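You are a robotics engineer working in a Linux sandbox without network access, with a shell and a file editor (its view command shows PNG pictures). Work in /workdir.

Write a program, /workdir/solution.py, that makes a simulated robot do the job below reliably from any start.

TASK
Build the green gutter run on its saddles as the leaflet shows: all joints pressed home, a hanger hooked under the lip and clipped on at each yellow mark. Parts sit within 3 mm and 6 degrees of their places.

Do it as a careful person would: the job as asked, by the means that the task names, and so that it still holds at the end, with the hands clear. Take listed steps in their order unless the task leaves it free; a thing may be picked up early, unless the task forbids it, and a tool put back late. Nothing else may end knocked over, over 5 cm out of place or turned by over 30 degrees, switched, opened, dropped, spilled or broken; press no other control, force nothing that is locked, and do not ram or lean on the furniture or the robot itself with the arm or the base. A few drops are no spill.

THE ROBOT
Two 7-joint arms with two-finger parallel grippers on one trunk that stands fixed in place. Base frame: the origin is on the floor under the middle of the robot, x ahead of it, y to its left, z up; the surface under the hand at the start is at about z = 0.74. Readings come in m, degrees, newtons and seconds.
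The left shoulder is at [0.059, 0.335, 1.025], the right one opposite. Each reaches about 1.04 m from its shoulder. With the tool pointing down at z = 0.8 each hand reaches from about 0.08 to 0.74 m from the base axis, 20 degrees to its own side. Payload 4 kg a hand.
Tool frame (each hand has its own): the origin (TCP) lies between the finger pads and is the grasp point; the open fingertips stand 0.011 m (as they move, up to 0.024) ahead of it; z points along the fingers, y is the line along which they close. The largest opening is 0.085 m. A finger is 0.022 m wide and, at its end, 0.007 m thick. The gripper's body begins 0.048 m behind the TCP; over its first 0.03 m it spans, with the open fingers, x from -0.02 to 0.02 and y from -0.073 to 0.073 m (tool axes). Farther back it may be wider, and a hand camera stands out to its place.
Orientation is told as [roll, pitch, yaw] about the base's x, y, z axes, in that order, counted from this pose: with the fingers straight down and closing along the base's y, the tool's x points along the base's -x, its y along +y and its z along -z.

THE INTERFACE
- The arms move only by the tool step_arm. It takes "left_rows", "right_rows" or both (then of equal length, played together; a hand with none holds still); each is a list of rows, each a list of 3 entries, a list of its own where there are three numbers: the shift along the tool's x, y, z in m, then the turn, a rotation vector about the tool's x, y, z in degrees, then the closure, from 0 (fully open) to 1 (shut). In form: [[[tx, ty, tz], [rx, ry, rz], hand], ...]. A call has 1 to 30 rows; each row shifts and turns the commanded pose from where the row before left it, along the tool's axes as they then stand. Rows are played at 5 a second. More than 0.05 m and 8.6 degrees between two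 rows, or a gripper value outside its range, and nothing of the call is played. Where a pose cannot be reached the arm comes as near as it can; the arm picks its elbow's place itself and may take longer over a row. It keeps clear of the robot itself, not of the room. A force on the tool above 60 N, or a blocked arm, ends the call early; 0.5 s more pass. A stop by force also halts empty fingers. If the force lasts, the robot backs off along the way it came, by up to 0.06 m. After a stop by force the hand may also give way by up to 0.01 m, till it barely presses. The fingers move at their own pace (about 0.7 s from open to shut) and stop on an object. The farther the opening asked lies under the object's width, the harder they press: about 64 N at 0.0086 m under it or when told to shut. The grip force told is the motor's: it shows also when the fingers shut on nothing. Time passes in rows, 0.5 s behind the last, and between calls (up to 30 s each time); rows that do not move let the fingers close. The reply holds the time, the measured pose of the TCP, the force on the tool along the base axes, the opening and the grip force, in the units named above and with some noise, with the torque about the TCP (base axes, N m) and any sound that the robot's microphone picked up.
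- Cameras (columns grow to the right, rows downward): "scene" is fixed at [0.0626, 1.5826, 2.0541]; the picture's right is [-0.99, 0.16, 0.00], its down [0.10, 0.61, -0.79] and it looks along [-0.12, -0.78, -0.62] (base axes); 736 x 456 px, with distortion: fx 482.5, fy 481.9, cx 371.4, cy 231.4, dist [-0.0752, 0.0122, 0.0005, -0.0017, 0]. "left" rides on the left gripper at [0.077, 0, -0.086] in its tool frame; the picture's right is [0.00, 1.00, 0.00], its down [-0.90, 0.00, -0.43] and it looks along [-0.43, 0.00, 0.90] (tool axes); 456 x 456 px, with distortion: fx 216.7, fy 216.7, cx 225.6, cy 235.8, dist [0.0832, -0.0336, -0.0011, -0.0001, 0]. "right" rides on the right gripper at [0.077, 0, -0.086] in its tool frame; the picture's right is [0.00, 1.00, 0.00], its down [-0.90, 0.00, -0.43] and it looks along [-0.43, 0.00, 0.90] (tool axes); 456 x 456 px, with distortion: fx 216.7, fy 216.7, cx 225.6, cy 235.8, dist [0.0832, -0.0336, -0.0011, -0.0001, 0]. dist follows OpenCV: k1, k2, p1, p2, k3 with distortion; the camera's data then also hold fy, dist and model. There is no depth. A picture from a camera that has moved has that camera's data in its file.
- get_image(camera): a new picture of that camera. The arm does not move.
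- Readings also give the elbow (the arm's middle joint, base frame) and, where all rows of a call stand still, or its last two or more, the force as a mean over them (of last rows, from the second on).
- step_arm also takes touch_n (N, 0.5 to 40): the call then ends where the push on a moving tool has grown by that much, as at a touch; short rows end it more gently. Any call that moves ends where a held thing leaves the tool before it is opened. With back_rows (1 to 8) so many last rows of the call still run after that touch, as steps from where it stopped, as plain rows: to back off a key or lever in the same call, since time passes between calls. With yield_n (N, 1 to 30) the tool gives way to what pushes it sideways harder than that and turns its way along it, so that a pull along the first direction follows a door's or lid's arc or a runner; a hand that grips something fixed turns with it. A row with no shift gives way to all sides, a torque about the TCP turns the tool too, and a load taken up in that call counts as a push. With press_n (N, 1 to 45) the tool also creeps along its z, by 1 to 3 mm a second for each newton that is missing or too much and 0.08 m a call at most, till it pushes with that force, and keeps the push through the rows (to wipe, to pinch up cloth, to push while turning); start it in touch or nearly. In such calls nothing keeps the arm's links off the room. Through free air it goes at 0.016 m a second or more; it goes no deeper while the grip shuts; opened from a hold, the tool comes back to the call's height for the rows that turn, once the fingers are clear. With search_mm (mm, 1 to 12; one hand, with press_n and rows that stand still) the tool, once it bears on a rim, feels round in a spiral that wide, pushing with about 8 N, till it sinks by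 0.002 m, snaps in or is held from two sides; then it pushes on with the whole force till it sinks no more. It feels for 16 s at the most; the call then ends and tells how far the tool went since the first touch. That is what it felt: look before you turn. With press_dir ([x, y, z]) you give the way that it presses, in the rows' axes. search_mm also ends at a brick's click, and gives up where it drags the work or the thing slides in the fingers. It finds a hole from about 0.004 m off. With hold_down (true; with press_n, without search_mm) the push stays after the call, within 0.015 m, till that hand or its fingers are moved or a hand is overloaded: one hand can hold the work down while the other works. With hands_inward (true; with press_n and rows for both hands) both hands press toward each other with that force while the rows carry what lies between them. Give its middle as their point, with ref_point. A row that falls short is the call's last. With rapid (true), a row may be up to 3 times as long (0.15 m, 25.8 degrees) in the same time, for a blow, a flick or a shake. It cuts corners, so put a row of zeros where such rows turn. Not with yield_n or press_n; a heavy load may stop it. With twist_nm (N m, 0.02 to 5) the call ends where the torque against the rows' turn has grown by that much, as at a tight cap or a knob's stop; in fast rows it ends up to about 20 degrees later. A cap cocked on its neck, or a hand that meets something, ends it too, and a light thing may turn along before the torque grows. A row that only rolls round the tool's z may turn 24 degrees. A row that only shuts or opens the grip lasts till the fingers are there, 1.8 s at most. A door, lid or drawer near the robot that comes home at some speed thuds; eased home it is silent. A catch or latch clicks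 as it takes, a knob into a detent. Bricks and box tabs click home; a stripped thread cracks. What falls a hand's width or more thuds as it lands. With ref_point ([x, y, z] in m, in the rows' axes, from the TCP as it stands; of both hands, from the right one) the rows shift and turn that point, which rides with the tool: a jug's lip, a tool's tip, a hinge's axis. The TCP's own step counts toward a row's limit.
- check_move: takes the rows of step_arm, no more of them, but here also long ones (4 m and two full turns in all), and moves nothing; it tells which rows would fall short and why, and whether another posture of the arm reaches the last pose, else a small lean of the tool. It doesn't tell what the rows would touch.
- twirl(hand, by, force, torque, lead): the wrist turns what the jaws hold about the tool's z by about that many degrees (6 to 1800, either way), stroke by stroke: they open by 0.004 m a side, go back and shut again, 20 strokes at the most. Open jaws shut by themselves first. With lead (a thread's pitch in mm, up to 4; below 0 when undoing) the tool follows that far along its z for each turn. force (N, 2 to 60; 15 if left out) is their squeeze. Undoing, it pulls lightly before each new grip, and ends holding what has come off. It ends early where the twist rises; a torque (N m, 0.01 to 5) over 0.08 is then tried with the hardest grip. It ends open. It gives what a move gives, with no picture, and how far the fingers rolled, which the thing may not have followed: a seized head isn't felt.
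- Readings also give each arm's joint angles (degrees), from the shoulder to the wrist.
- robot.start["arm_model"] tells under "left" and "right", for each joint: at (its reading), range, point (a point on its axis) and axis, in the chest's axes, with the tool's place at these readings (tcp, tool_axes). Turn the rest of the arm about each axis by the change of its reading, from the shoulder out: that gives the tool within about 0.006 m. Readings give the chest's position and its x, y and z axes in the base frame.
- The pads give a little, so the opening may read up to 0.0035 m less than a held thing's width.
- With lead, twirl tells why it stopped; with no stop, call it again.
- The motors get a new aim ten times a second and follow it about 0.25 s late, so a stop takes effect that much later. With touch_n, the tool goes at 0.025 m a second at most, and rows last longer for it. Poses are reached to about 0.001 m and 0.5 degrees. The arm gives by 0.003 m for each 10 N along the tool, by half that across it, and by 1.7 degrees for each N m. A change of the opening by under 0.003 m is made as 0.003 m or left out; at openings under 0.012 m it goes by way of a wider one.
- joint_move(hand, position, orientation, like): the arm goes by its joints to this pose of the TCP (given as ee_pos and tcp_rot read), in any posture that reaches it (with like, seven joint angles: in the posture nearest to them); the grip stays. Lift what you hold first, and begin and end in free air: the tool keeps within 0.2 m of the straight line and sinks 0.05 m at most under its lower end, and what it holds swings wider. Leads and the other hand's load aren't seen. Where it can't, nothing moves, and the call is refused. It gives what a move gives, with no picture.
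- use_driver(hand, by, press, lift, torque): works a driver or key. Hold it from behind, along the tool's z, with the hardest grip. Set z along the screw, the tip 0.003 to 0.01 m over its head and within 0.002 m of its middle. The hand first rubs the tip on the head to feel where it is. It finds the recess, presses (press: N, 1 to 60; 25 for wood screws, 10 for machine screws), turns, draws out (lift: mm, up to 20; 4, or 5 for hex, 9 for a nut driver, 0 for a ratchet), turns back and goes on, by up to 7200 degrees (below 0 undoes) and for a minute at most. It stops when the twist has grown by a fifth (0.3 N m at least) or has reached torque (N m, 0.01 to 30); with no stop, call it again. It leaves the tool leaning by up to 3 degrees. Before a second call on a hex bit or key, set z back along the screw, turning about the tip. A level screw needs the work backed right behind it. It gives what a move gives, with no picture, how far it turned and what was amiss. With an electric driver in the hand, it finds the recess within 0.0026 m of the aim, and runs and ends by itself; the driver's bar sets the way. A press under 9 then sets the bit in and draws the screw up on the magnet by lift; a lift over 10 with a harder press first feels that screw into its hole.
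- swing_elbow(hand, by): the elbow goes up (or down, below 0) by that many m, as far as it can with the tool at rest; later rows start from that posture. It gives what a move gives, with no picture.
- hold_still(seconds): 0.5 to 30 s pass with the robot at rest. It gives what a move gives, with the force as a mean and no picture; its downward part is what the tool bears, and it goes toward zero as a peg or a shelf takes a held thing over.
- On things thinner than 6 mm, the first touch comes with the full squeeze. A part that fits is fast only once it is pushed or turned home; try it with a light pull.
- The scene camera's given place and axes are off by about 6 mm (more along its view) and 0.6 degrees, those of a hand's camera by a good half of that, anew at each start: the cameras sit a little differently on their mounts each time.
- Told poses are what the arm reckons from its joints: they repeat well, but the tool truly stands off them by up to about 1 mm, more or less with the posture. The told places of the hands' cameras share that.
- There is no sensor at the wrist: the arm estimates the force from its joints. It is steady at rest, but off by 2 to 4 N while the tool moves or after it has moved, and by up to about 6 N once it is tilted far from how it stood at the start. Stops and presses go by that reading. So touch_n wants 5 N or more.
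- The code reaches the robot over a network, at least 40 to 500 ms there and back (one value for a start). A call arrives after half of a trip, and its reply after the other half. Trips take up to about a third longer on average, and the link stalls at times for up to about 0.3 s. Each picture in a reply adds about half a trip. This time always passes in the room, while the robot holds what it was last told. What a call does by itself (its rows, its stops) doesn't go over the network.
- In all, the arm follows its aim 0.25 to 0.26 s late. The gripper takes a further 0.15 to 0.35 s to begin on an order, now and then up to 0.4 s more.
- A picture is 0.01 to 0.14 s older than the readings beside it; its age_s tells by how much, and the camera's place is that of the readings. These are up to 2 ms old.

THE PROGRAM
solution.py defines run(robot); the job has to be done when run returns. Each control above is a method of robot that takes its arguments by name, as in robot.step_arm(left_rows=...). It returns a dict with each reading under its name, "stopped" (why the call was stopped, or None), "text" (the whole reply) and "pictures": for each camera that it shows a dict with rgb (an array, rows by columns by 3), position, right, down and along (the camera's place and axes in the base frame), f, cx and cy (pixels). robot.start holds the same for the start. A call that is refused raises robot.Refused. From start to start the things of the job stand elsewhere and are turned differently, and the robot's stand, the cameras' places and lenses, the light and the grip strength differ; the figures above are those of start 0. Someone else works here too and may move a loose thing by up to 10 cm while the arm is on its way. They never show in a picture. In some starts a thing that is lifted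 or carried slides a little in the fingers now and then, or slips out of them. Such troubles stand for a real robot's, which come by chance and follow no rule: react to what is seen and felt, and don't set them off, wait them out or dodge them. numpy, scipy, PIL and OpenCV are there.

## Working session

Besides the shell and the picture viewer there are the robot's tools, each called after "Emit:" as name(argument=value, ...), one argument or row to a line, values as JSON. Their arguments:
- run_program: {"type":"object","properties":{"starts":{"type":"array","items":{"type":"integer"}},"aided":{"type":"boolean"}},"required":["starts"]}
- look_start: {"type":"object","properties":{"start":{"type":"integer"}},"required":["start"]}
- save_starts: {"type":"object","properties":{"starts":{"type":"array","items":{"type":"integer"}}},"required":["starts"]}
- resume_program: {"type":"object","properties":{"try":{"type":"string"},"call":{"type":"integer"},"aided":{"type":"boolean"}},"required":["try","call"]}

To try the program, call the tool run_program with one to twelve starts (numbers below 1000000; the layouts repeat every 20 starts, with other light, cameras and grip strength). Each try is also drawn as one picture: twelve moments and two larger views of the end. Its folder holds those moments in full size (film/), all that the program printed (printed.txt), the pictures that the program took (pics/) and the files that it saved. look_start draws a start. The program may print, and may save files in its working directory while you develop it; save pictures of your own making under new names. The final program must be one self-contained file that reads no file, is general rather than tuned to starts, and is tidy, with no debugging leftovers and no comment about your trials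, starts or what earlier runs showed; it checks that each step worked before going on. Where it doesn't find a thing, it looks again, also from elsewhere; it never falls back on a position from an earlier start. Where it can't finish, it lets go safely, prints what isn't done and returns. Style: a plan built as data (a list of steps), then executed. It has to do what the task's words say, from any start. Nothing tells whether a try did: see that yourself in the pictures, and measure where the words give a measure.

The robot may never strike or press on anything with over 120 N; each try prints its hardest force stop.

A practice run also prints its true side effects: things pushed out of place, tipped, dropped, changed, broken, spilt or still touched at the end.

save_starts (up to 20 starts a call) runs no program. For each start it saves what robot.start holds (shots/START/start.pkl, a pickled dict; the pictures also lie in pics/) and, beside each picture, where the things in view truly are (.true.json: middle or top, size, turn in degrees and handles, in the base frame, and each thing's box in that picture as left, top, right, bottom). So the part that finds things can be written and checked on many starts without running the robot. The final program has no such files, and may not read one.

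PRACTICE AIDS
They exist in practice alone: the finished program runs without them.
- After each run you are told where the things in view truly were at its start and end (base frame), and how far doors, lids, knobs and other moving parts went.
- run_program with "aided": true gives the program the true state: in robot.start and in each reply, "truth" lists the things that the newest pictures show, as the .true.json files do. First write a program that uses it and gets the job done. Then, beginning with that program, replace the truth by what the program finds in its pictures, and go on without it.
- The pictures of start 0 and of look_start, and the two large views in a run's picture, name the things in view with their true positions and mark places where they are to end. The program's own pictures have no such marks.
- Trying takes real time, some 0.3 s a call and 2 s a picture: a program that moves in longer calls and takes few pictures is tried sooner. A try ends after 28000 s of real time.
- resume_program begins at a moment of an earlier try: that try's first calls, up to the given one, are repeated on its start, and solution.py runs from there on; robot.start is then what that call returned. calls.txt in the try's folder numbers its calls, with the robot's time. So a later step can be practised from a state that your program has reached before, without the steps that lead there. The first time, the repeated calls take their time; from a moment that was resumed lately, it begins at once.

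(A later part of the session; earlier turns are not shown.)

```bash
cd /workdir; wc -l src/*.py dev/hooks.py; cat build.sh; cat src/a_base.py src/b_shapes.py
```

```text
   89 src/a_base.py
  160 src/b_shapes.py
  139 src/c_camera.py
  229 src/d_fit.py
   89 src/e_search.py
  195 src/f_robot.py
   97 src/g_parts.py
  241 src/h_bench.py
  254 src/i_hands.py
  360 src/j_steps.py
   87 dev/hooks.py
 1940 total
#!/bin/bash
cd /workdir
if [ "$1" = final ]; then cat src/[a-y]_*.py | grep -v "# DEV" > solution.py
else (cat src/[a-y]_*.py; echo "STEPS_LOGGED='survey find_board read_marks centre_run take seek squeeze press_down relay recover put_down free_up hold inspect set_down'.split()"; cat dev/hooks.py; [ -n "$1" ] && cat $1) > solution.py; fi
python3 -m py_compile solution.py
"""Builds the green gutter run on its saddles.

Lengths are in mm, angles in degrees and forces in N. A pose is a 4 x 4 matrix. The gutter's
parts share one frame: x across the run toward the back wall, y along it, z up from its floor.
"""
from contextlib import suppress
from dataclasses import dataclass
from functools import cache
from typing import Callable

import cv2
import numpy as np
from scipy.linalg import eigh
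from scipy.ndimage import label
from scipy.optimize import least_squares, minimize
from scipy.spatial import cKDTree
from scipy.spatial.transform import Rotation as Rot


class Trouble(Exception):
    """Something did not go as planned."""


# ---------------------------------------------------------------- geometry

def vec(*values):
    return np.array(values, float)


def unit(v):
    return v / np.maximum(np.linalg.norm(v, axis=-1, keepdims=True), 1e-9)


def pose(place=(0, 0, 0), rotation=np.eye(3)):
    T = np.eye(4)
    T[:3, :3], T[:3, 3] = rotation, place
    return T


def at(x=0.0, y=0.0, z=0.0):
    return pose((x, y, z))


def turn(axis, degrees):
    return pose(rotation=Rot.from_euler(axis, degrees, degrees=True).as_matrix())


def screw(six):
    """The pose of a shift and a rotation vector (radians)."""
    return pose(six[:3], Rot.from_rotvec(six[3:]).as_matrix())


def unscrew(T):
    return np.r_[T[:3, 3], Rot.from_matrix(T[:3, :3]).as_rotvec()]


def inv(T):
    return np.linalg.inv(T)


def apply(T, points):
    return np.asarray(points, float) @ T[:3, :3].T + T[:3, 3]


def apart(A, B):
    """Distance and angle between two poses."""
    six = unscrew(inv(A) @ B)
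    return np.linalg.norm(six[:3]), np.degrees(np.linalg.norm(six[3:]))


def down(yaw):
    """The tool with its fingers down. Its camera is on the +x side at 180, on the +y side at 270."""
    return turn("z", yaw) @ turn("y", 180)


def stance(T):
    """A tool pose as place, lean and yaw: straight lines in these keep the wrist away from its stop."""
    lean = unit(np.cross((0, 0, -1), T[:3, 2])) * np.arccos(np.clip(-T[2, 2], -1, 1))
    side = Rot.from_rotvec(-lean).apply(T[:3, 1])
    return np.r_[T[:3, 3], np.degrees(lean[:2]), np.degrees(np.arctan2(-side[0], side[1])) % 360]


def lean_of(T):
    return np.degrees(np.arccos(np.clip(-T[2, 2], -1, 1)))


def from_stance(s):
    return screw(np.r_[s[:3], np.radians(s[3:5]), 0]) @ down(s[5])


# ---------------------------------------------------------------- shapes

WOOD, GREEN, GREY, METAL, WIRE, WHITE, BLACK, YELLOW, HAND, ELSE = range(10)


def skin(rows, front, back=None):
    """The flat four-sided faces between rows of points, with the stuff seen from either side."""
    r = np.asarray(rows, float)
    faces = np.stack([r[:-1, :-1], r[:-1, 1:], r[1:, 1:], r[1:, :-1]], axis=2).reshape(-1, 4, 3)
    return faces, np.tile([front, front if back is None else back], (len(faces), 1))


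def section(outline, y):
    return [(x, y, z) for x, z in outline]


def sheet(outline, y0, y1, front, back=None):
    return skin([section(outline, y0), section(outline, y1)], front, back)


def block(outline, y0, y1, stuff):
    """A solid with this outline in x and z."""
    ring = [*outline, outline[0]]
    hub = [np.mean(outline, axis=0)] * len(ring)
    return skin([section(hub, y0), section(ring, y0), section(ring, y1), section(hub, y1)], stuff)


def box(x0, x1, y0, y1, z0, z1, stuff):
    return block([(x0, z0), (x1, z0), (x1, z1), (x0, z1)], y0, y1, stuff)


def lathe(outline, stuff, sides=24):
    """A round thing with this outline in radius and z."""
    a = np.linspace(0, 2 * np.pi, sides + 1)
    return skin([np.c_[r * np.cos(a), r * np.sin(a), np.full(sides + 1, z)] for r, z in outline], stuff)


def moved(T, piece):
    return apply(T, piece[0]), piece[1]


class Shape:
    """Faces, with points along their edges (for pictures) and all over them (for clearances)."""

    def __init__(self, *pieces, spacing=4.0, is_round=False, rings=()):
        self.is_round, self.rings = is_round, rings  # rings: radius and height of a cage's wires
        self.faces, self.stuff = (np.concatenate(column) for column in zip(*pieces))
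        self.normals = unit(np.cross(self.faces[:, 2] - self.faces[:, 0], self.faces[:, 3] - self.faces[:, 1]))
        edges, cloud, owner = {}, [], []
        for k, face in enumerate(self.faces):
            for side in range(4):
                ends = np.round(face[[side, (side + 1) % 4]], 2) + 0.0
                edges.setdefault(frozenset(map(tuple, ends)), []).append((k, side))
            sides = np.linalg.norm(face - np.roll(face, -1, axis=0), axis=1)
            u, v = (g.reshape(-1, 1) for g in np.meshgrid(
                *(np.linspace(0, 1, int(max(sides[i], sides[i + 2]) / spacing) + 2) for i in (0, 1))))
            cloud.append((face[0] * (1 - u) + face[1] * u) * (1 - v) + (face[3] * (1 - u) + face[2] * u) * v)
            owner += [k] * len(u)
        cloud = np.concatenate(cloud)
        _, kept = np.unique(np.round(cloud / (0.6 * spacing)), axis=0, return_index=True)
        self.cloud, self.cloud_face = cloud[kept], np.array(owner)[kept]
        marks = []
        for ends, users in edges.items():
            (k, side), (other, _) = users[0], users[-1]
            flush = len(users) > 1 and abs(self.normals[k] @ self.normals[other]) > 0.9999
            if len(ends) == 2 and not (flush and set(self.stuff[k]) == set(self.stuff[other])):
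                n = int(np.ceil(np.linalg.norm(np.subtract(*ends)) / spacing))
                marks += [(k, side, (i + 0.5) / n) for i in range(n)]
        k, side, share = np.array(marks).T
        a, b = (self.faces[k.astype(int), (side.astype(int) + i) % 4] for i in (0, 1))
        self.edge, self.tangent = a + share[:, None] * (b - a), unit(b - a)
        self.middle = (self.cloud.min(axis=0) + self.cloud.max(axis=0)) / 2

    def gap(self, A, B):
        """How far the shape's farthest point moves from one pose to the other. A round shape's spin doesn't count."""
        points = self.cloud[::7] * (0, 0, 1) if self.is_round else self.cloud[::7]
        return np.linalg.norm(apply(A, points) - apply(B, points), axis=1).max()


GUTTER = [(64.5, 89.5), (62.5, 83), (62.5, 0.5), (-19, 0), (-20, 12), (-30.5, 16.5), (-35.5, 23.5), (-40.5, 35),
          (-45.5, 51), (-49.5, 60), (-55, 65.5), (-61.5, 68.5), (-63, 80.5), (-54, 87), (-53, 80.5)]
SLEEVE = [(66, 89.5), (66, -3.5), (-23, -3.5), (-23, 10), (-35, 15), (-52, 60), (-65.5, 65.5), (-65, 87.5)]
FLARE = [(67.2, 90), (67.2, -4.2), (-24.3, -4.2), (-24.3, 9), (-36, 14.7), (-54, 59), (-67, 65), (-67, 89.8)]
STRAP = [(-57.2, 22.1), (-62.3, 15.4), (-58.3, 5.4), (0.9, -0.6), (13.4, 27.9), (24.8, 26.3), (39, 21.7), (45.7, 1.9),
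         (52.9, 1.3), (58.1, 4.3), (58.9, 29.6), (62.7, 29.9), (61.7, 19), (63.7, 15.2)]
TUBE = [(21, 0), (22.8, 0), (23.9, 31), (29.3, 31), (29.3, 33), (22.5, 33), (21, 0)]
CAGE = [(0, 0), (18.1, 0.5), (20.1, 18), (26.5, 22.6), (27.3, 55.7), (7.3, 75.5), (0, 75.5)]
LONG, SHORT, JOINER = 160.2, 95.0, 30.1  # half their lengths
HOLE, HOLE_RADIUS = (21.7, 20.0), 24.5
BOARD_X, BOARD_Y, BOARD_TOP = (-249.5, 108.5), (-549.7, 349.3), -36.0  # in the long gutter's frame


def gutter_shape(half, hole=None):
    pieces = [sheet(GUTTER[:3], -half, half, GREEN, GREY), sheet(GUTTER[3:], -half, half, GREEN, GREY)]
    if hole is None:
        return Shape(*pieces, sheet(GUTTER[2:4], -half, half, GREEN, GREY))
    (back, _), (front, _) = GUTTER[2:4]
    a = np.linspace(0, np.pi, 17)
    xs, ys = hole[0] + HOLE_RADIUS * np.cos(a), HOLE_RADIUS * np.sin(a)
    line = [(x, 0) for x in (back, *xs, front)]
    rims = [[(x, hole[1] + sign * y, 0) for (x, _), y in zip(line, (0, *ys, 0))] for sign in (-1, 1)]
    return Shape(*pieces, skin([section(line, -half), rims[0]], GREEN, GREY),
                 skin([rims[1], section(line, half)], GREEN, GREY))


def joiner_shape():
    return Shape(skin([section(FLARE, -JOINER), section(SLEEVE, -25.3), section(SLEEVE, 25.3), section(FLARE, JOINER)], GREEN))


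def cap_shape(inward):
    """Its plate lies at y = 0."""
    ring = [*SLEEVE, SLEEVE[0]]
    return Shape(skin([section([(0, 70)] * len(ring), 0), section(ring, 0)], GREEN),
                 skin([section(SLEEVE, 0), section(SLEEVE, 9.7 * inward), section(FLARE, 14 * inward)], GREEN))


def hanger_shape():
    bolt = lathe([(0, -2.75), (3.4, -2.75), (3.4, 2.75), (1.9, 2.75), (1.9, 85), (0, 85)], BLACK, 8)
    return Shape(sheet(STRAP, -11.2, 11.2, METAL), moved(at(-28.7, 0, 35.7) @ turn("y", 107.4), bolt), spacing=3)


def outlet_shape():
    return Shape(lathe(TUBE, WHITE), is_round=True)


def strainer_shape():
    return Shape(lathe(CAGE, WIRE), is_round=True, rings=[(26.3, 56), (20, 19.5), (17.5, 1.5)])


def board_shape():
    """The board with its saddles and the caps' slots, in the frame of a long gutter that lies in its place."""
    pieces = [box(*BOARD_X, *BOARD_Y, BOARD_TOP - 12, BOARD_TOP, WOOD)]
    for y in (105, -105, -253, -317):
        pieces += [box(-33, 77, y - 15, y + 15, BOARD_TOP, 0, WOOD), box(-33, -23.5, y - 15, y + 15, 0, 9, WOOD),
                   box(67.5, 77, y - 15, y + 15, 0, 9, WOOD)]
    for y in (280.5, 255.5, -452.5, -477.5):
        pieces.append(box(-27, 73, y - 4, y + 4, BOARD_TOP, -20, WOOD))
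    return Shape(*pieces)


def fingertip(width):
    """How far the fingertips stand ahead of the TCP."""
    return np.sqrt(57 ** 2 - (width / 2 - 5.1) ** 2) - 32.3


@cache
def hand_shape(width):
    """The gripper at this opening, in its tool frame. Outlines are given in y and the distance behind the TCP."""
    y, h = width / 2, -fingertip(width)
    elbow = vec(56, 56) + vec(17, 19) * width / 85
    links = [([(y, h), (y + 7, h), (y + 12, h + 38), (y, h + 38)], 11),
             ([(y + 1, h + 38), (y + 13, h + 37), (y + 31, h + 48), elbow, elbow + (-4, 12), (30, 92), (y + 4, h + 50)], 14),
             ([(y + 2, h + 44), (y + 12, h + 42), (y + 15, h + 50), (19, 80), (7, 78)], 19.5)]
    pieces = [moved(turn("z", side) @ turn("x", 180), block(outline, -half, half, HAND))
              for outline, half in links for side in (90, -90)]
    return Shape(*pieces, box(-12, 12, -22, 22, -60, -48, HAND), box(-20, 20, -33, 33, -80, -56, HAND), box(-30, 30, -37, 37, -100, -78, HAND),
                 lathe([(0, -98), (39, -98), (45, -160), (48, -310)], HAND, 12), box(-55, -30, -16, 16, -120, -82, HAND),
                 box(35, 100, -22, 22, -120, -92, HAND), spacing=5)
```

```bash
cd /workdir; cat src/j_steps.py
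```

```text
# ---------------------------------------------------------------- the steps

SIDE = 19.5  # from the TCP to the flat side of the open gripper
SADDLE = -238.0  # the near face of the short gutter's first saddle
HARDEST = 50.0  # the most that a joint is pressed with
ATTEMPTS = 5  # at each step
HOOKING = [(-30, 110, 30), (-36, 64, 30), (-47, 63.5, 30), (-52, 65, 30), (-56.5, 67, 22), (-59, 67.5, 15), (-58, 67.5, 8),
           (-55, 67, 4), (-54, 67, 0)]  # the way of a hanger's heel: x, z and tilt


def hanger_place(y, x, z, tilt):
    """A hanger whose heel, the foot of its hook, is at this place, with its back end raised by the tilt."""
    return at(x, y, z) @ turn("y", -tilt) @ at(58.5, 0, -6)


class Job(Handling):

    # ---- pressing

    def along(self, arm, by):
        """The arm's aim, shifted along the run."""
        return at(*(by * self.long.T[:3, 1])) @ arm.aim

    def end_post(self, arm, yaw, end, gap):
        """Where the side of an open gripper stands square before an end of the run."""
        return self.long.T @ at(8, end + arm.sign * (SIDE + gap), -5) @ down(yaw)

    def stand_by(self, arm, yaw, end):
        arm.jaws(OPEN)
        self.travel(arm, at(z=125) @ self.end_post(arm, yaw, end, 9))
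        self.track_run([self.rig.look(arm)])
        post = self.end_post(arm, yaw, end, 9)
        arm.go(at(z=125) @ post, at(z=30) @ post, speed=100)
        if arm.go(post, touch_n=14, may_stop=True):
            raise Trouble("something is in the way at the gutter's end")
        arm.tare()
        self.posted.append(arm)

    def hold(self, arm, frame, grips):
        """Takes hold of the run with the first of these grips that the hand can reach."""
        room = Room(self.things)
        grip = next((grip for grip in grips if arm.reaches(at(z=60) @ frame @ grip.tool)
                     and self.fits(room, frame @ grip.tool, grip, 14)), None)
        if grip is None:
            raise Trouble(f"the {arm.side} hand finds no hold on the run")
        tool = inv(self.long.T) @ frame @ grip.tool
        arm.jaws(OPEN)
        self.travel(arm, self.above(self.long.T @ tool))
        self.track_run([self.rig.look(arm)])
        arm.jaws(grip.opening)
        arm.settle(self.long.T @ tool @ at(z=-48), speed=80)
        if arm.go(self.long.T @ tool, touch_n=14, may_stop=True):
            raise Trouble("the fingers met something at the run")
        arm.jaws(0)
        arm.tare()
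        self.posted.append(arm)

    def squeeze(self, part, share=1.0, square=()):
        """Both hands press toward each other, harder and harder, until a part snaps home. Returns whether it did.

        With a share under 1, the right hand takes only that much of the push and a saddle the rest.
        The hands that are to stay square work against the tilt that the push gives them."""
        span, attitudes = self.left.T[1, 3] - self.right.T[1, 3], {arm: arm.aim[:3, :3] for arm in square}
        try:
            for want in np.arange(5, HARDEST + 12, 4.0).clip(None, HARDEST):
                if self.rig.snaps or self.left.T[1, 3] - self.right.T[1, 3] < span - 22:
                    break
                pushes = vec(*(arm.sign * arm.force @ self.long.T[:3, 1] for arm in self.rig.arms))
                steps = (0.7 * (want * vec(1, share) - (pushes if share < 1 else pushes.mean()))).clip(-3, 4)
                goals = {arm: self.along(arm, -arm.sign * step) for arm, step in zip(self.rig.arms, steps)}
                for arm, attitude in attitudes.items():
                    goals[arm] = goals[arm] @ screw(0.7 * unscrew(pose(rotation=arm.T[:3, :3].T @ attitude)))
                if self.rig.go({arm: [T] for arm, T in goals.items()}, speed=15, pause=2, may_stop=True):
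                    break
        finally:
            if self.rig.snaps:
                self.join(part)
            self.rig.go({arm: [arm.T] for arm in self.rig.arms}, speed=40, pause=2, may_stop=True)
        return part in self.run

    def press_home(self, arm, part, **how):
        """Lifts a sleeve that has come in low till it bears the gutter's end, which sets its height, and presses it on."""
        for _ in range(3):
            arm.go(at(z=4.5) @ arm.aim, speed=10)
            if self.squeeze(part, **how):
                return
        raise Trouble(f"the {part.name} does not snap")

    def press_down(self, arm, most, step=4.0):
        """Presses straight down until a snap or this force."""
        for _ in range(int(45 / step)):
            if self.rig.snaps or arm.force[2] > most or arm.creep(at(z=-step) @ arm.aim, speed=25, may_stop=True):
                break
        arm.go(arm.T, speed=40, may_stop=True)
        return self.rig.snaps > 0

    def join(self, part):
        """Counts a part as fixed to the run."""
        part.T = self.long.T @ part.seat
        self.run.append(part)
        for arm in self.rig.arms:
            arm.load, arm.trail = None, []

    def lies_at(self, part, place, within):
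        if part.T is None:
            self.seek(part)
        return part.shape.gap(part.T, self.long.T @ place) < within

    # ---- the leaflet's steps

    def put_joiner(self, joiner):
        """The joiner is held by its lip, and a saddle backs its floor against the other hand's push."""
        left, right = self.rig.arms
        self.take([joiner], [right], [joiner.seat])
        self.stand_by(left, 90, LONG)
        self.bring(right, at(0, -38, -2) @ joiner.seat)
        left.go(self.end_post(left, 90, LONG, 0), speed=20)
        self.slide_on(right, at(z=-2) @ joiner.seat)
        slide = SADDLE + JOINER + 4 - (inv(self.board.T) @ self.long.T @ joiner.seat)[1, 3]
        self.rig.go({arm: [self.along(arm, slide)] for arm in self.rig.arms}, speed=30, pause=2)
        self.press_home(right, joiner, share=0.53)
        self.place_run(self.board.T @ self.home)
        self.rig.go({left: [self.end_post(left, 90, LONG, 12)], right: [self.tool_for(right, joiner.seat)]}, speed=30)
        right.settle(self.tool_for(right, joiner.seat))
        self.let_go(right)
        self.raise_hands()

    def slide_on(self, arm, place):
        """Slides the held part along the run into its place."""
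        arm.go(self.tool_for(arm, place), speed=20, pause=2)
        if abs(arm.force @ self.long.T[:3, 1]) > 12 or not self.lies_at(arm.load, place, 7):
            raise Trouble(f"the {arm.load.name} catches on the way in")

    def put_short(self, short):
        left, right = self.rig.arms
        if not self.lies_at(short, at(y=-4) @ short.seat, 6):
            self.centre_run(2.5)
            self.take([short], [right], [short.seat])
            self.stand_by(left, 90, LONG)
            self.bring(right, at(0, -38, 16) @ short.seat)
            right.go(self.tool_for(right, at(0, -38, 1.5) @ short.seat), touch_n=8, may_stop=True)
            if not self.lies_at(short, at(y=-38) @ short.seat, 5):
                raise Trouble("the short gutter does not sink into its saddles")
            left.go(self.end_post(left, 90, LONG, 0), speed=20)
            self.slide_on(right, at(0, -2, 0.5) @ short.seat)
            self.let_go(right)
            self.withdraw(right)
        else:
            self.stand_by(left, 90, LONG)
            left.go(self.end_post(left, 90, LONG, 0), speed=20)
        end = (inv(self.long.T) @ short.T)[1, 3] - SHORT
        self.stand_by(right, 270, end)
        right.go(self.end_post(right, 270, end, 0), speed=20)
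        if not self.squeeze(short):
            raise Trouble("the short gutter does not snap")
        self.rig.go({arm: [self.along(arm, arm.sign * 10)] for arm in self.rig.arms}, speed=30)
        self.raise_hands()

    def read_marks(self):
        for lean, y in ((-35, 0), (-25, 0), (-35, -160), (-35, 160)):
            arm = self.left if y > 0 else self.right
            self.travel(arm, self.viewpoint(arm, apply(self.long.T, (40, y - 257 * (y == 0), 0)), (0, lean, 180), 220))
            views = [self.rig.look(arm)]
            self.track_run(views)
            for gutter in (self.long, self.named("short gutter")):
                for mark in yellow_marks(gutter, views, self.without(gutter)):
                    mark += (inv(self.long.T) @ gutter.T)[1, 3]
                    if all(abs(mark - known) > 20 for known in self.marks):
                        self.marks = sorted([*self.marks, mark])
            if len(self.marks) == 3:
                return
        raise Trouble("the three yellow marks are not found")

    def put_hanger(self, number):
        y = self.marks[number]
        way = [hanger_place(y, *point) for point in HOOKING]
        hangers = [part for part in self.loose if part.name == "hanger"]
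        arm = self.take([part for part in hangers if part.last_seen is not None][:1] or hangers, self.rig.arms, [way[0], way[-1]])
        hanger = arm.load
        hanger.seat = hanger_place(y, -55, 67.5, 0)
        self.bring(arm, way[0])
        arm.go(self.tool_for(arm, way[1]), speed=60)
        self.aim_at(arm, way[1])
        arm.go(*(self.tool_for(arm, place) for place in way[2:4]), speed=20, pause=0)
        self.sight(arm)
        arm.go(*(self.tool_for(arm, place) for place in way[3:6]), speed=20, spin=10, pause=0)
        self.sight(arm)
        if np.linalg.norm(arm.force) > 12:
            raise Trouble("the hanger's hook does not go under the lip")
        for place in way[5:]:
            arm.creep(self.tool_for(arm, place), speed=20, spin=10)
        self.press_down(arm, 30, 5)
        self.sight(arm)
        if not self.lies_at(hanger, hanger.seat, 5):
            raise Trouble("the hanger does not clip on")
        self.let_go(arm)
        self.join(hanger)
        self.withdraw(arm)

    def lower_into(self, arm, heights):
        """Lowers the held part, by sight, through these heights over its seat and on till it is borne."""
        part = arm.load
        self.travel(arm, self.tool_for(arm, at(z=heights[0]) @ part.seat))
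        for height in heights[1:]:
            self.aim_at(arm, at(z=height) @ part.seat)
        arm.go(self.tool_for(arm, part.seat), touch_n=9, may_stop=True)
        arm.go(arm.T, speed=20)
        self.sight(arm)
        if not self.lies_at(part, part.seat, 13):
            raise Trouble(f"the {part.name} does not go in")

    def put_outlet(self, outlet):
        if not self.lies_at(outlet, outlet.seat, 8):
            arm = self.take([outlet], self.rig.arms, [outlet.seat])
            self.lower_into(arm, (125, 90, 36))
            self.let_go(arm, 66)
            outlet.T = self.long.T @ outlet.seat
            arm.go(outlet.T @ at(z=70) @ down(180), speed=60)
        else:
            arm = min(self.rig.arms, key=lambda arm: arm.stretch(outlet.T @ down(180)))
            self.travel(arm, outlet.T @ at(z=150) @ down(180))
        arm.jaws(44)
        arm.go(outlet.T @ at(z=65) @ down(180), speed=60)
        arm.tare()
        arm.go(outlet.T @ at(z=33 + fingertip(44)) @ down(180), speed=25)
        if not self.press_down(arm, HARDEST):
            outlet.lose()
            raise Trouble("the outlet does not snap")
        self.join(outlet)
        self.withdraw(arm, 100)

    def put_strainer(self, strainer):
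        if not self.lies_at(strainer, strainer.seat, 4):
            arm = self.take([strainer], self.rig.arms, [strainer.seat])
            self.lower_into(arm, (115, 70, 28))
            self.let_go(arm, 68)
            self.withdraw(arm)
            agree = fit([strainer], [self.rig.look(arm)], self.things, vec(2, 2, 5, 4, 4, 0.1))
            if agree < SEEN or not self.lies_at(strainer, strainer.seat, 5):
                strainer.lose()
                raise Trouble("the strainer is not seen in the outlet")
        self.join(strainer)

    def put_cap(self, cap):
        arm, other = self.rig.arms if cap.name == "left cap" else self.rig.arms[::-1]
        self.take([cap], [arm], [cap.seat])
        if arm is self.left:
            end = self.named("short gutter").seat[1, 3] - SHORT
            self.stand_by(other, 90, end)
            other.go(self.end_post(other, 90, end, 0), speed=20)
        else:
            grips = [Grip(at(15, -1, z) @ leaning(lean), 20) for z in (78, 84) for lean in (0, 10)]
            self.hold(other, self.named("left cap").T, grips)
        self.bring(arm, at(0, arm.sign * 24, -2) @ cap.seat)
        self.slide_on(arm, at(0, arm.sign * 1.5, -2) @ cap.seat)
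        low = arm.T[2, 3]
        self.press_home(arm, cap, square=[arm])
        arm.go(at(z=low + 3 - arm.T[2, 3]) @ arm.aim, speed=10)
        self.let_go(arm, 15)
        if arm is self.left:
            other.go(self.along(other, -10), speed=30)
        else:
            other.jaws(15)
        self.raise_hands()

    def centre_run(self, within=1.5):
        """Sets the run back where the long gutter lay at first, with a hand on the back wall near each end."""
        for leeway in (0, 0.5, 1, 1.5):
            self.inspect()
            home = self.board.T @ self.home
            if max(part.shape.gap(part.T, home @ inv(self.long.T) @ part.T) for part in self.run) < within + leeway:
                return
            far = (-310, -220) if self.named("short gutter") in self.run else ()
            self.hold(self.left, self.long.T, wall_grips((70, 140, 0, -30)))
            self.hold(self.right, self.long.T, wall_grips((*far, -115, -130)))
            goals = {arm: home @ inv(self.long.T) @ arm.T for arm in self.rig.arms}
            if self.long.T[2, 3] > home[2, 3] + 1:
                self.rig.go({arm: [at(z=8) @ arm.aim, at(z=12) @ T] for arm, T in goals.items()}, speed=15, spin=10)
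            for _ in range(5):
                for arm in goals:
                    arm.aim = arm.T
                self.rig.go({arm: [T] for arm, T in goals.items()}, speed=15, spin=10, pause=2)
                if max(apart(arm.T, T)[0] for arm, T in goals.items()) < 0.7:
                    break
            self.place_run(home)
            for arm in goals:
                arm.jaws(18)
            for arm in goals:
                self.withdraw(arm)
                arm.jaws(OPEN)
            self.posted = []
        raise Trouble("the run does not come to lie in its place")

    def stand_clear(self):
        """Backs both hands out and lays down what they hold."""
        for arm in sorted(self.rig.arms, key=lambda arm: bool(arm.load)):
            if not arm.load and arm.width < 10:
                arm.jaws(18)
            arm.retrace()
        if self.home is not None:
            self.raise_hands()
        for arm in self.rig.arms:
            if arm.load:
                self.put_down(arm)
            arm.jaws(OPEN)

    def recover(self):
        """Makes ready for another attempt: the hands empty, the run on its saddles."""
        self.stand_clear()
        if self.home is not None:
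            self.centre_run(6)


@dataclass
class Step:
    what: str
    action: Callable
    part: str = None  # the part that it puts on the run
    number: int = None  # which hanger

    def done(self, job):
        return sum(part.name == self.part for part in job.run) > (self.number or 0)

    def carry_out(self, job):
        arguments = [] if self.part is None else [job.named(self.part) if self.number is None else self.number]
        self.action(job, *arguments)


def plan():
    return [Step("find the board and the parts", Job.survey),
            Step("press the joiner onto the long gutter", Job.put_joiner, "joiner"),
            Step("press the short gutter into the joiner", Job.put_short, "short gutter"),
            Step("find the yellow marks", Job.read_marks),
            *(Step(f"hook and clip on hanger {number + 1}", Job.put_hanger, "hanger", number) for number in range(3)),
            Step("press the outlet into its hole", Job.put_outlet, "outlet"),
            Step("set the strainer into the outlet", Job.put_strainer, "strainer"),
            Step("press on the left cap", Job.put_cap, "left cap"),
            Step("press on the right cap", Job.put_cap, "right cap"),
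            Step("set the run in its place on the saddles", Job.centre_run)]


def run(robot):
    job, steps = Job(robot), plan()
    for number, step in enumerate(steps):
        job.rig.snaps = 0
        for attempt in range(ATTEMPTS):
            try:
                if attempt:
                    job.recover()
                if not step.done(job):
                    step.carry_out(job)
                break
            except (Trouble, robot.Refused) as trouble:
                print(f"{step.what}: {trouble}")
        else:
            with suppress(Trouble, robot.Refused):
                job.stand_clear()
            print("not done:", "; ".join(step.what for step in steps[number:]))
            return
```

```bash
cd /workdir; cat src/i_hands.py
```

```text
# ---------------------------------------------------------------- taking, carrying and laying down

STEEPEST = 60  # the most that a hand leans to turn a part over


class Handling(Bench):

    @property
    def loose(self):
        return [part for part in self.parts if part not in self.run]

    def fits(self, room, T, grip, closed=None):
        """Whether the hand has room to come in along its fingers to a tool pose, and to shut there."""
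        for width, back in (closed or grip.width, 0), *((grip.opening, back) for back in (0, 15, 30, 50, 75, 110, 160)):
            points = apply(T @ at(z=-back), hand_shape(round(width)).cloud)
            if points[:, 2].min() < self.level - 10 or room.touches(points, 2.5 if closed else 3):
                return False
        return apply(inv(self.board.T), points)[:, 0].max() < 200

    def shun(self, T):
        """A cost that keeps a grip that has failed from being tried again at once."""
        return 40 * sum(far < 10 and angle < 20 for far, angle in (apart(T, miss) for miss in self.misses))

    def choose(self, parts, arms, places):
        """A part, hand and grip with room to take the part and reach to bring it to these places on the run."""
        options = []
        for part in parts:
            for rank, grip in enumerate(part.grips):
                for twin in part.twins(15):
                    T = twin @ grip.tool
                    poses = [T, T @ at(z=-50), *(self.long.T @ place @ grip.tool for place in places)]
                    cost = rank + sum(apart(T, poses[-1])) / 30 + self.shun(T)
                    options += [(cost + max(map(arm.stretch, poses)) / 30, part, twin, arm, grip)
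                                for arm in arms if lean_of(T) < 50 and all(map(arm.reaches, poses))]
        rooms = {part: Room(self.without(part)) for part in parts}
        for _, part, twin, arm, grip in sorted(options, key=lambda option: option[0]):
            if self.fits(rooms[part], twin @ grip.tool, grip):
                part.T = twin
                return part, arm, grip
        return None

    def above(self, T):
        """The tool pose, back along the fingers, at which the open hand is over everything."""
        relief, points = Relief(self.things, 8), hand_shape(85).cloud
        poses = [T @ at(z=-back) for back in range(45, 250, 15)]
        return next((B for B in poses if relief.room(apply(B, points)) > 12), poses[-1])

    def look_again(self, part, arm, grip):
        """Brings the hand over a part for a last look. Returns False if the part is no longer where it was."""
        arm.jaws(OPEN)
        normal = part.T[:3, 1] * -np.sign(part.shape.middle[1])
        if part.slot is not None and abs(normal[2]) < 0.5:  # from above, a standing cap is seen only edge on
            self.travel(arm, self.viewpoint(arm, part.middle, (-30 * normal[1], 30 * normal[0], 180), 190))
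        else:
            self.travel(arm, self.above(part.T @ grip.tool))
        before = part.T
        if fit([part], [self.rig.look(arm)], self.things, vec(4, 4, 0.1, 0.3, 0.3, 4), reaches=(9, 5, 3, 2)) < SEEN:
            part.T = before
            self.misses.append(part.T @ grip.tool)
            part.lose()
            return False
        if part.shape.is_round:
            part.T = spun_like(part.T, before)
        return part.shape.gap(before, part.T) < 5

    def pick(self, part, arm, grip):
        """Grips a part. Returns False if it is no longer where it was."""
        if not self.look_again(part, arm, grip):
            return False
        T = part.T @ grip.tool
        if apart(arm.T, T)[1] > 8:
            self.travel(arm, self.above(T))
        arm.jaws(grip.opening)
        arm.settle(T @ at(z=-42), speed=80)
        blocked = arm.go(T, touch_n=14, may_stop=True)
        if not blocked:
            arm.jaws(grip.shut)
        if blocked or abs(arm.width - grip.width) > 3.5:
            arm.jaws(grip.opening)
            self.misses.append(T)
            part.lose()
            raise Trouble(f"the fingers missed the {part.name}")
        off = unscrew(inv(arm.T) @ T) * (1, 0, 1, 0, 1, 0)  # the pads centre the part and turn it square to them
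        arm.load, arm.grip, arm.held, arm.likeness = part, grip, screw(off) @ inv(grip.tool), None
        part.T, arm.trail = arm.T @ arm.held, []
        self.lift_off(arm)
        return True

    def draw_out(self, arm):
        """Slides a part that has just been gripped out from under whatever overhangs it."""
        others = self.without(arm.load) if arm.load.slot is None else self.without(arm.load, self.board)
        room, points = Room(others), apply(arm.T, arm.bulk[::2])

        def scrape(shift):
            path = np.r_[np.linspace((0, 0, 7), (*shift, 7), 4), np.linspace((*shift, 7), (*shift, 140), 20)]
            return sum(room.touches(points + step, 5) for step in path) + np.linalg.norm(shift) / 5

        if scrape((0, 0)) > 2:
            shifts = [far * vec(np.cos(a), np.sin(a)) for far in (0, 8, 20, 45, 80) for a in np.arange(8 if far else 1) * np.pi / 4]
            arm.go(at(z=7) @ arm.aim, at(*min(shifts, key=scrape), 7) @ arm.aim, speed=40)

    def lift_off(self, arm):
        """Notes how a part that has just been gripped looks in the hand: before it can slide, unless it is hidden there."""

        def in_view(lift):
            eye = apply(arm.T, EYE)
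            rays = apply(arm.load.T, arm.load.shape.cloud[::5]) - eye
            return np.mean(cast(eye + (0, 0, lift), rays, self.without(arm.load))[1] < 0.95) < 0.15

        if in_view(0):
            arm.likeness = Likeness(self.rig.look(arm), arm.load)
        self.draw_out(arm)
        if arm.likeness is None:
            arm.go(at(z=next(filter(in_view, range(0, 120, 10)), 120) + 10) @ arm.aim, speed=100)
            arm.likeness = Likeness(self.rig.look(arm), arm.load)
        arm.trail = []

    def take(self, parts, arms, places):
        """Takes one of these parts so that it can be brought to these places; returns the hand that has it."""
        for _ in range(10):
            for part in parts:
                if part.T is None:
                    self.seek(part)
            choice = self.choose(parts, arms, places)
            if choice is None:
                self.free_up(parts[0])
            elif self.pick(*choice):
                return choice[1]
        raise Trouble(f"the {parts[0].name} cannot be taken")

    def tool_for(self, arm, place):
        """The tool pose that has the held part at this place in the long gutter's frame."""
        return self.long.T @ place @ inv(arm.held)

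    def bring(self, arm, place):
        """Carries the held part to a place by the run, and sets it there by sight."""
        self.travel(arm, self.tool_for(arm, place))
        self.aim_at(arm, place)

    def aim_at(self, arm, place):
        for _ in range(3):
            self.sight(arm)
            off = arm.load.shape.gap(arm.load.T, self.long.T @ place)
            arm.aim = arm.T
            arm.settle(self.tool_for(arm, place), speed=30, spin=10)
            if off < 3:
                break
        arm.tare()

    def let_go(self, arm, opening=None):
        arm.load = None
        arm.jaws(opening or arm.grip.opening)

    # ---- laying down and turning over

    def free_spots(self, part):
        """The roomiest places on the board's front strip."""
        points = np.concatenate([apply(inv(self.board.T) @ thing.T, thing.shape.cloud) for thing in self.without(part)])
        spots = np.array([(x, y) for x in (-165, -150, -180) for y in range(-480, 290, 15)], float)
        room = cKDTree(points[points[:, 2] > BOARD_TOP + 3, :2]).query(spots)[0].clip(None, 90)
        far = np.abs(spots - (-165, apply(inv(self.board.T), part.middle)[1])) @ (0.7, 0.04)
        chosen = []
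        for spot in spots[np.argsort(far - room)]:
            if len(chosen) < 7 and all(np.linalg.norm(spot - other) > 40 for other in chosen):
                chosen.append(spot)
        return chosen

    def restings(self, part, tool):
        """The ways to hold a part so that it falls into one of its rests when let go, each as a cost and an orientation.

        tool is the tool's pose in the part's frame. The orientation is None for a cap's slot."""
        for rank, (rest, basin) in enumerate(part.rests):
            lean, axis = lean_of(rest @ tool), unit(np.cross((0, 0, -1), (rest @ tool)[:3, 2]))
            for tilt in {max(lean - most, 0) for most in (45, STEEPEST)}:
                for heading in (0, 30, -30, 60, -60, 90, -90, 135, -135, 180) if tilt <= basin else ():
                    cost = 150 * rank + 1.5 * tilt + (lean - tilt) / 2 + abs(heading) / 5
                    if part.slot is None or rank:
                        yield cost, turn("z", heading) @ screw(np.r_[0, 0, 0, -np.radians(tilt) * axis]) @ rest
                    elif heading == 0:
                        yield cost, None

    def landing(self, part, arm, grip, orientation, spots, room):
        """The tool pose with which a hand can lay a part down in this orientation, if there is one."""
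        if orientation is None:
            places = [self.board.T @ part.slot]
        else:
            middle, low = apply(orientation, part.shape.middle), apply(orientation, part.shape.cloud)[:, 2].min()
            places = [self.board.T @ at(*(spot - middle[:2]), BOARD_TOP - low) @ orientation for spot in spots]
        for place in places:
            T, points = place @ grip.tool, apply(place, part.shape.cloud[::3])
            if (arm.reaches(T) and arm.reaches(T @ at(z=-70)) and arm.reaches(at(z=60) @ T)
                    and (orientation is None or not room.touches(points + (0, 0, 13), 12)) and self.fits(room, T, grip)):
                return T
        return None

    def set_down(self, arm, T):
        """Lowers the held part till the board bears it, feeling for the gap of a slot, and lets go."""
        part = arm.load
        self.travel(arm, at(z=55) @ T, sag=35)
        for shift in (0,) if part.slot is None else (0, 2, -2, 4, -4, 0):
            arm.settle(at(0, shift, min(arm.T[2, 3] - T[2, 3] + 10, 55)) @ T, speed=40)
            arm.go(at(0, shift, -2) @ T, touch_n=7, may_stop=True)
            if arm.T[2, 3] < T[2, 3] + 9:
                break
        arm.go(arm.T, speed=20)
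        self.let_go(arm)
        part.lose()
        self.withdraw(arm, 90)

    def put_down(self, arm):
        """Lays down what a hand holds, as well as its grip allows."""
        part, spots, room = arm.load, self.free_spots(arm.load), Room(self.without(arm.load))
        grip = Grip(inv(arm.held), arm.grip.opening, arm.grip.shut, arm.grip.width)
        as_held = inv(self.board.T) @ pose(rotation=part.T[:3, :3])
        for _, orientation in [*sorted(self.restings(part, grip.tool), key=lambda entry: entry[0]), (0, as_held)]:
            T = self.landing(part, arm, grip, orientation, spots, room)
            if T is not None:
                return self.set_down(arm, T)
        return self.set_down(arm, at(z=-Relief(self.without(part)).room(apply(arm.T, arm.bulk))) @ arm.T)

    def relay(self, part):
        """Takes a part any way it can be taken and lays it down in a better way. Returns False if there is none."""
        room, whole_room, spots = Room(self.without(part)), Room(self.things), self.free_spots(part)
        options = [(cost + lean_of(T) / 2 + grip.weakness(part.shape) + self.shun(T), twin, grip, orientation)
                   for twin in part.twins(45) for grip in part.pinches for T in [twin @ grip.tool]
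                   if lean_of(T) <= STEEPEST and grip.weakness(part.shape) < 90
                   for cost, orientation in self.restings(part, grip.tool)]
        free = {}
        for _, twin, grip, orientation in sorted(options, key=lambda option: option[0]):
            T, key = twin @ grip.tool, (id(twin), grip)
            for arm in sorted(self.rig.arms, key=lambda arm: -arm.sign * T[1, 3]):
                if not (arm.reaches(T) and arm.reaches(T @ at(z=-70))):
                    continue
                if key not in free:
                    free[key] = self.fits(whole_room, T, grip, grip.width + 8)
                landing = self.landing(part, arm, grip, orientation, spots, room) if free[key] else None
                if landing is not None and arm.can_pass(at(z=120) @ T, T, at(z=60) @ T, at(z=60) @ landing, landing):
                    part.T = twin
                    if self.pick(part, arm, grip):
                        self.set_down(arm, landing @ inv(grip.tool) @ inv(arm.held))
                    return True
        return False

    def free_up(self, part):
        """Lays a part so that it can be taken, or else moves a neighbour out of the way."""
        near = sorted((other for other in self.loose if other.T is not None),
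                      key=lambda other: np.linalg.norm(other.middle - part.middle))
        for other in near[:3]:
            if self.relay(other):
                if other.T is None:
                    self.seek(other)
                return
        raise Trouble(f"there is no way to take the {part.name}")
```

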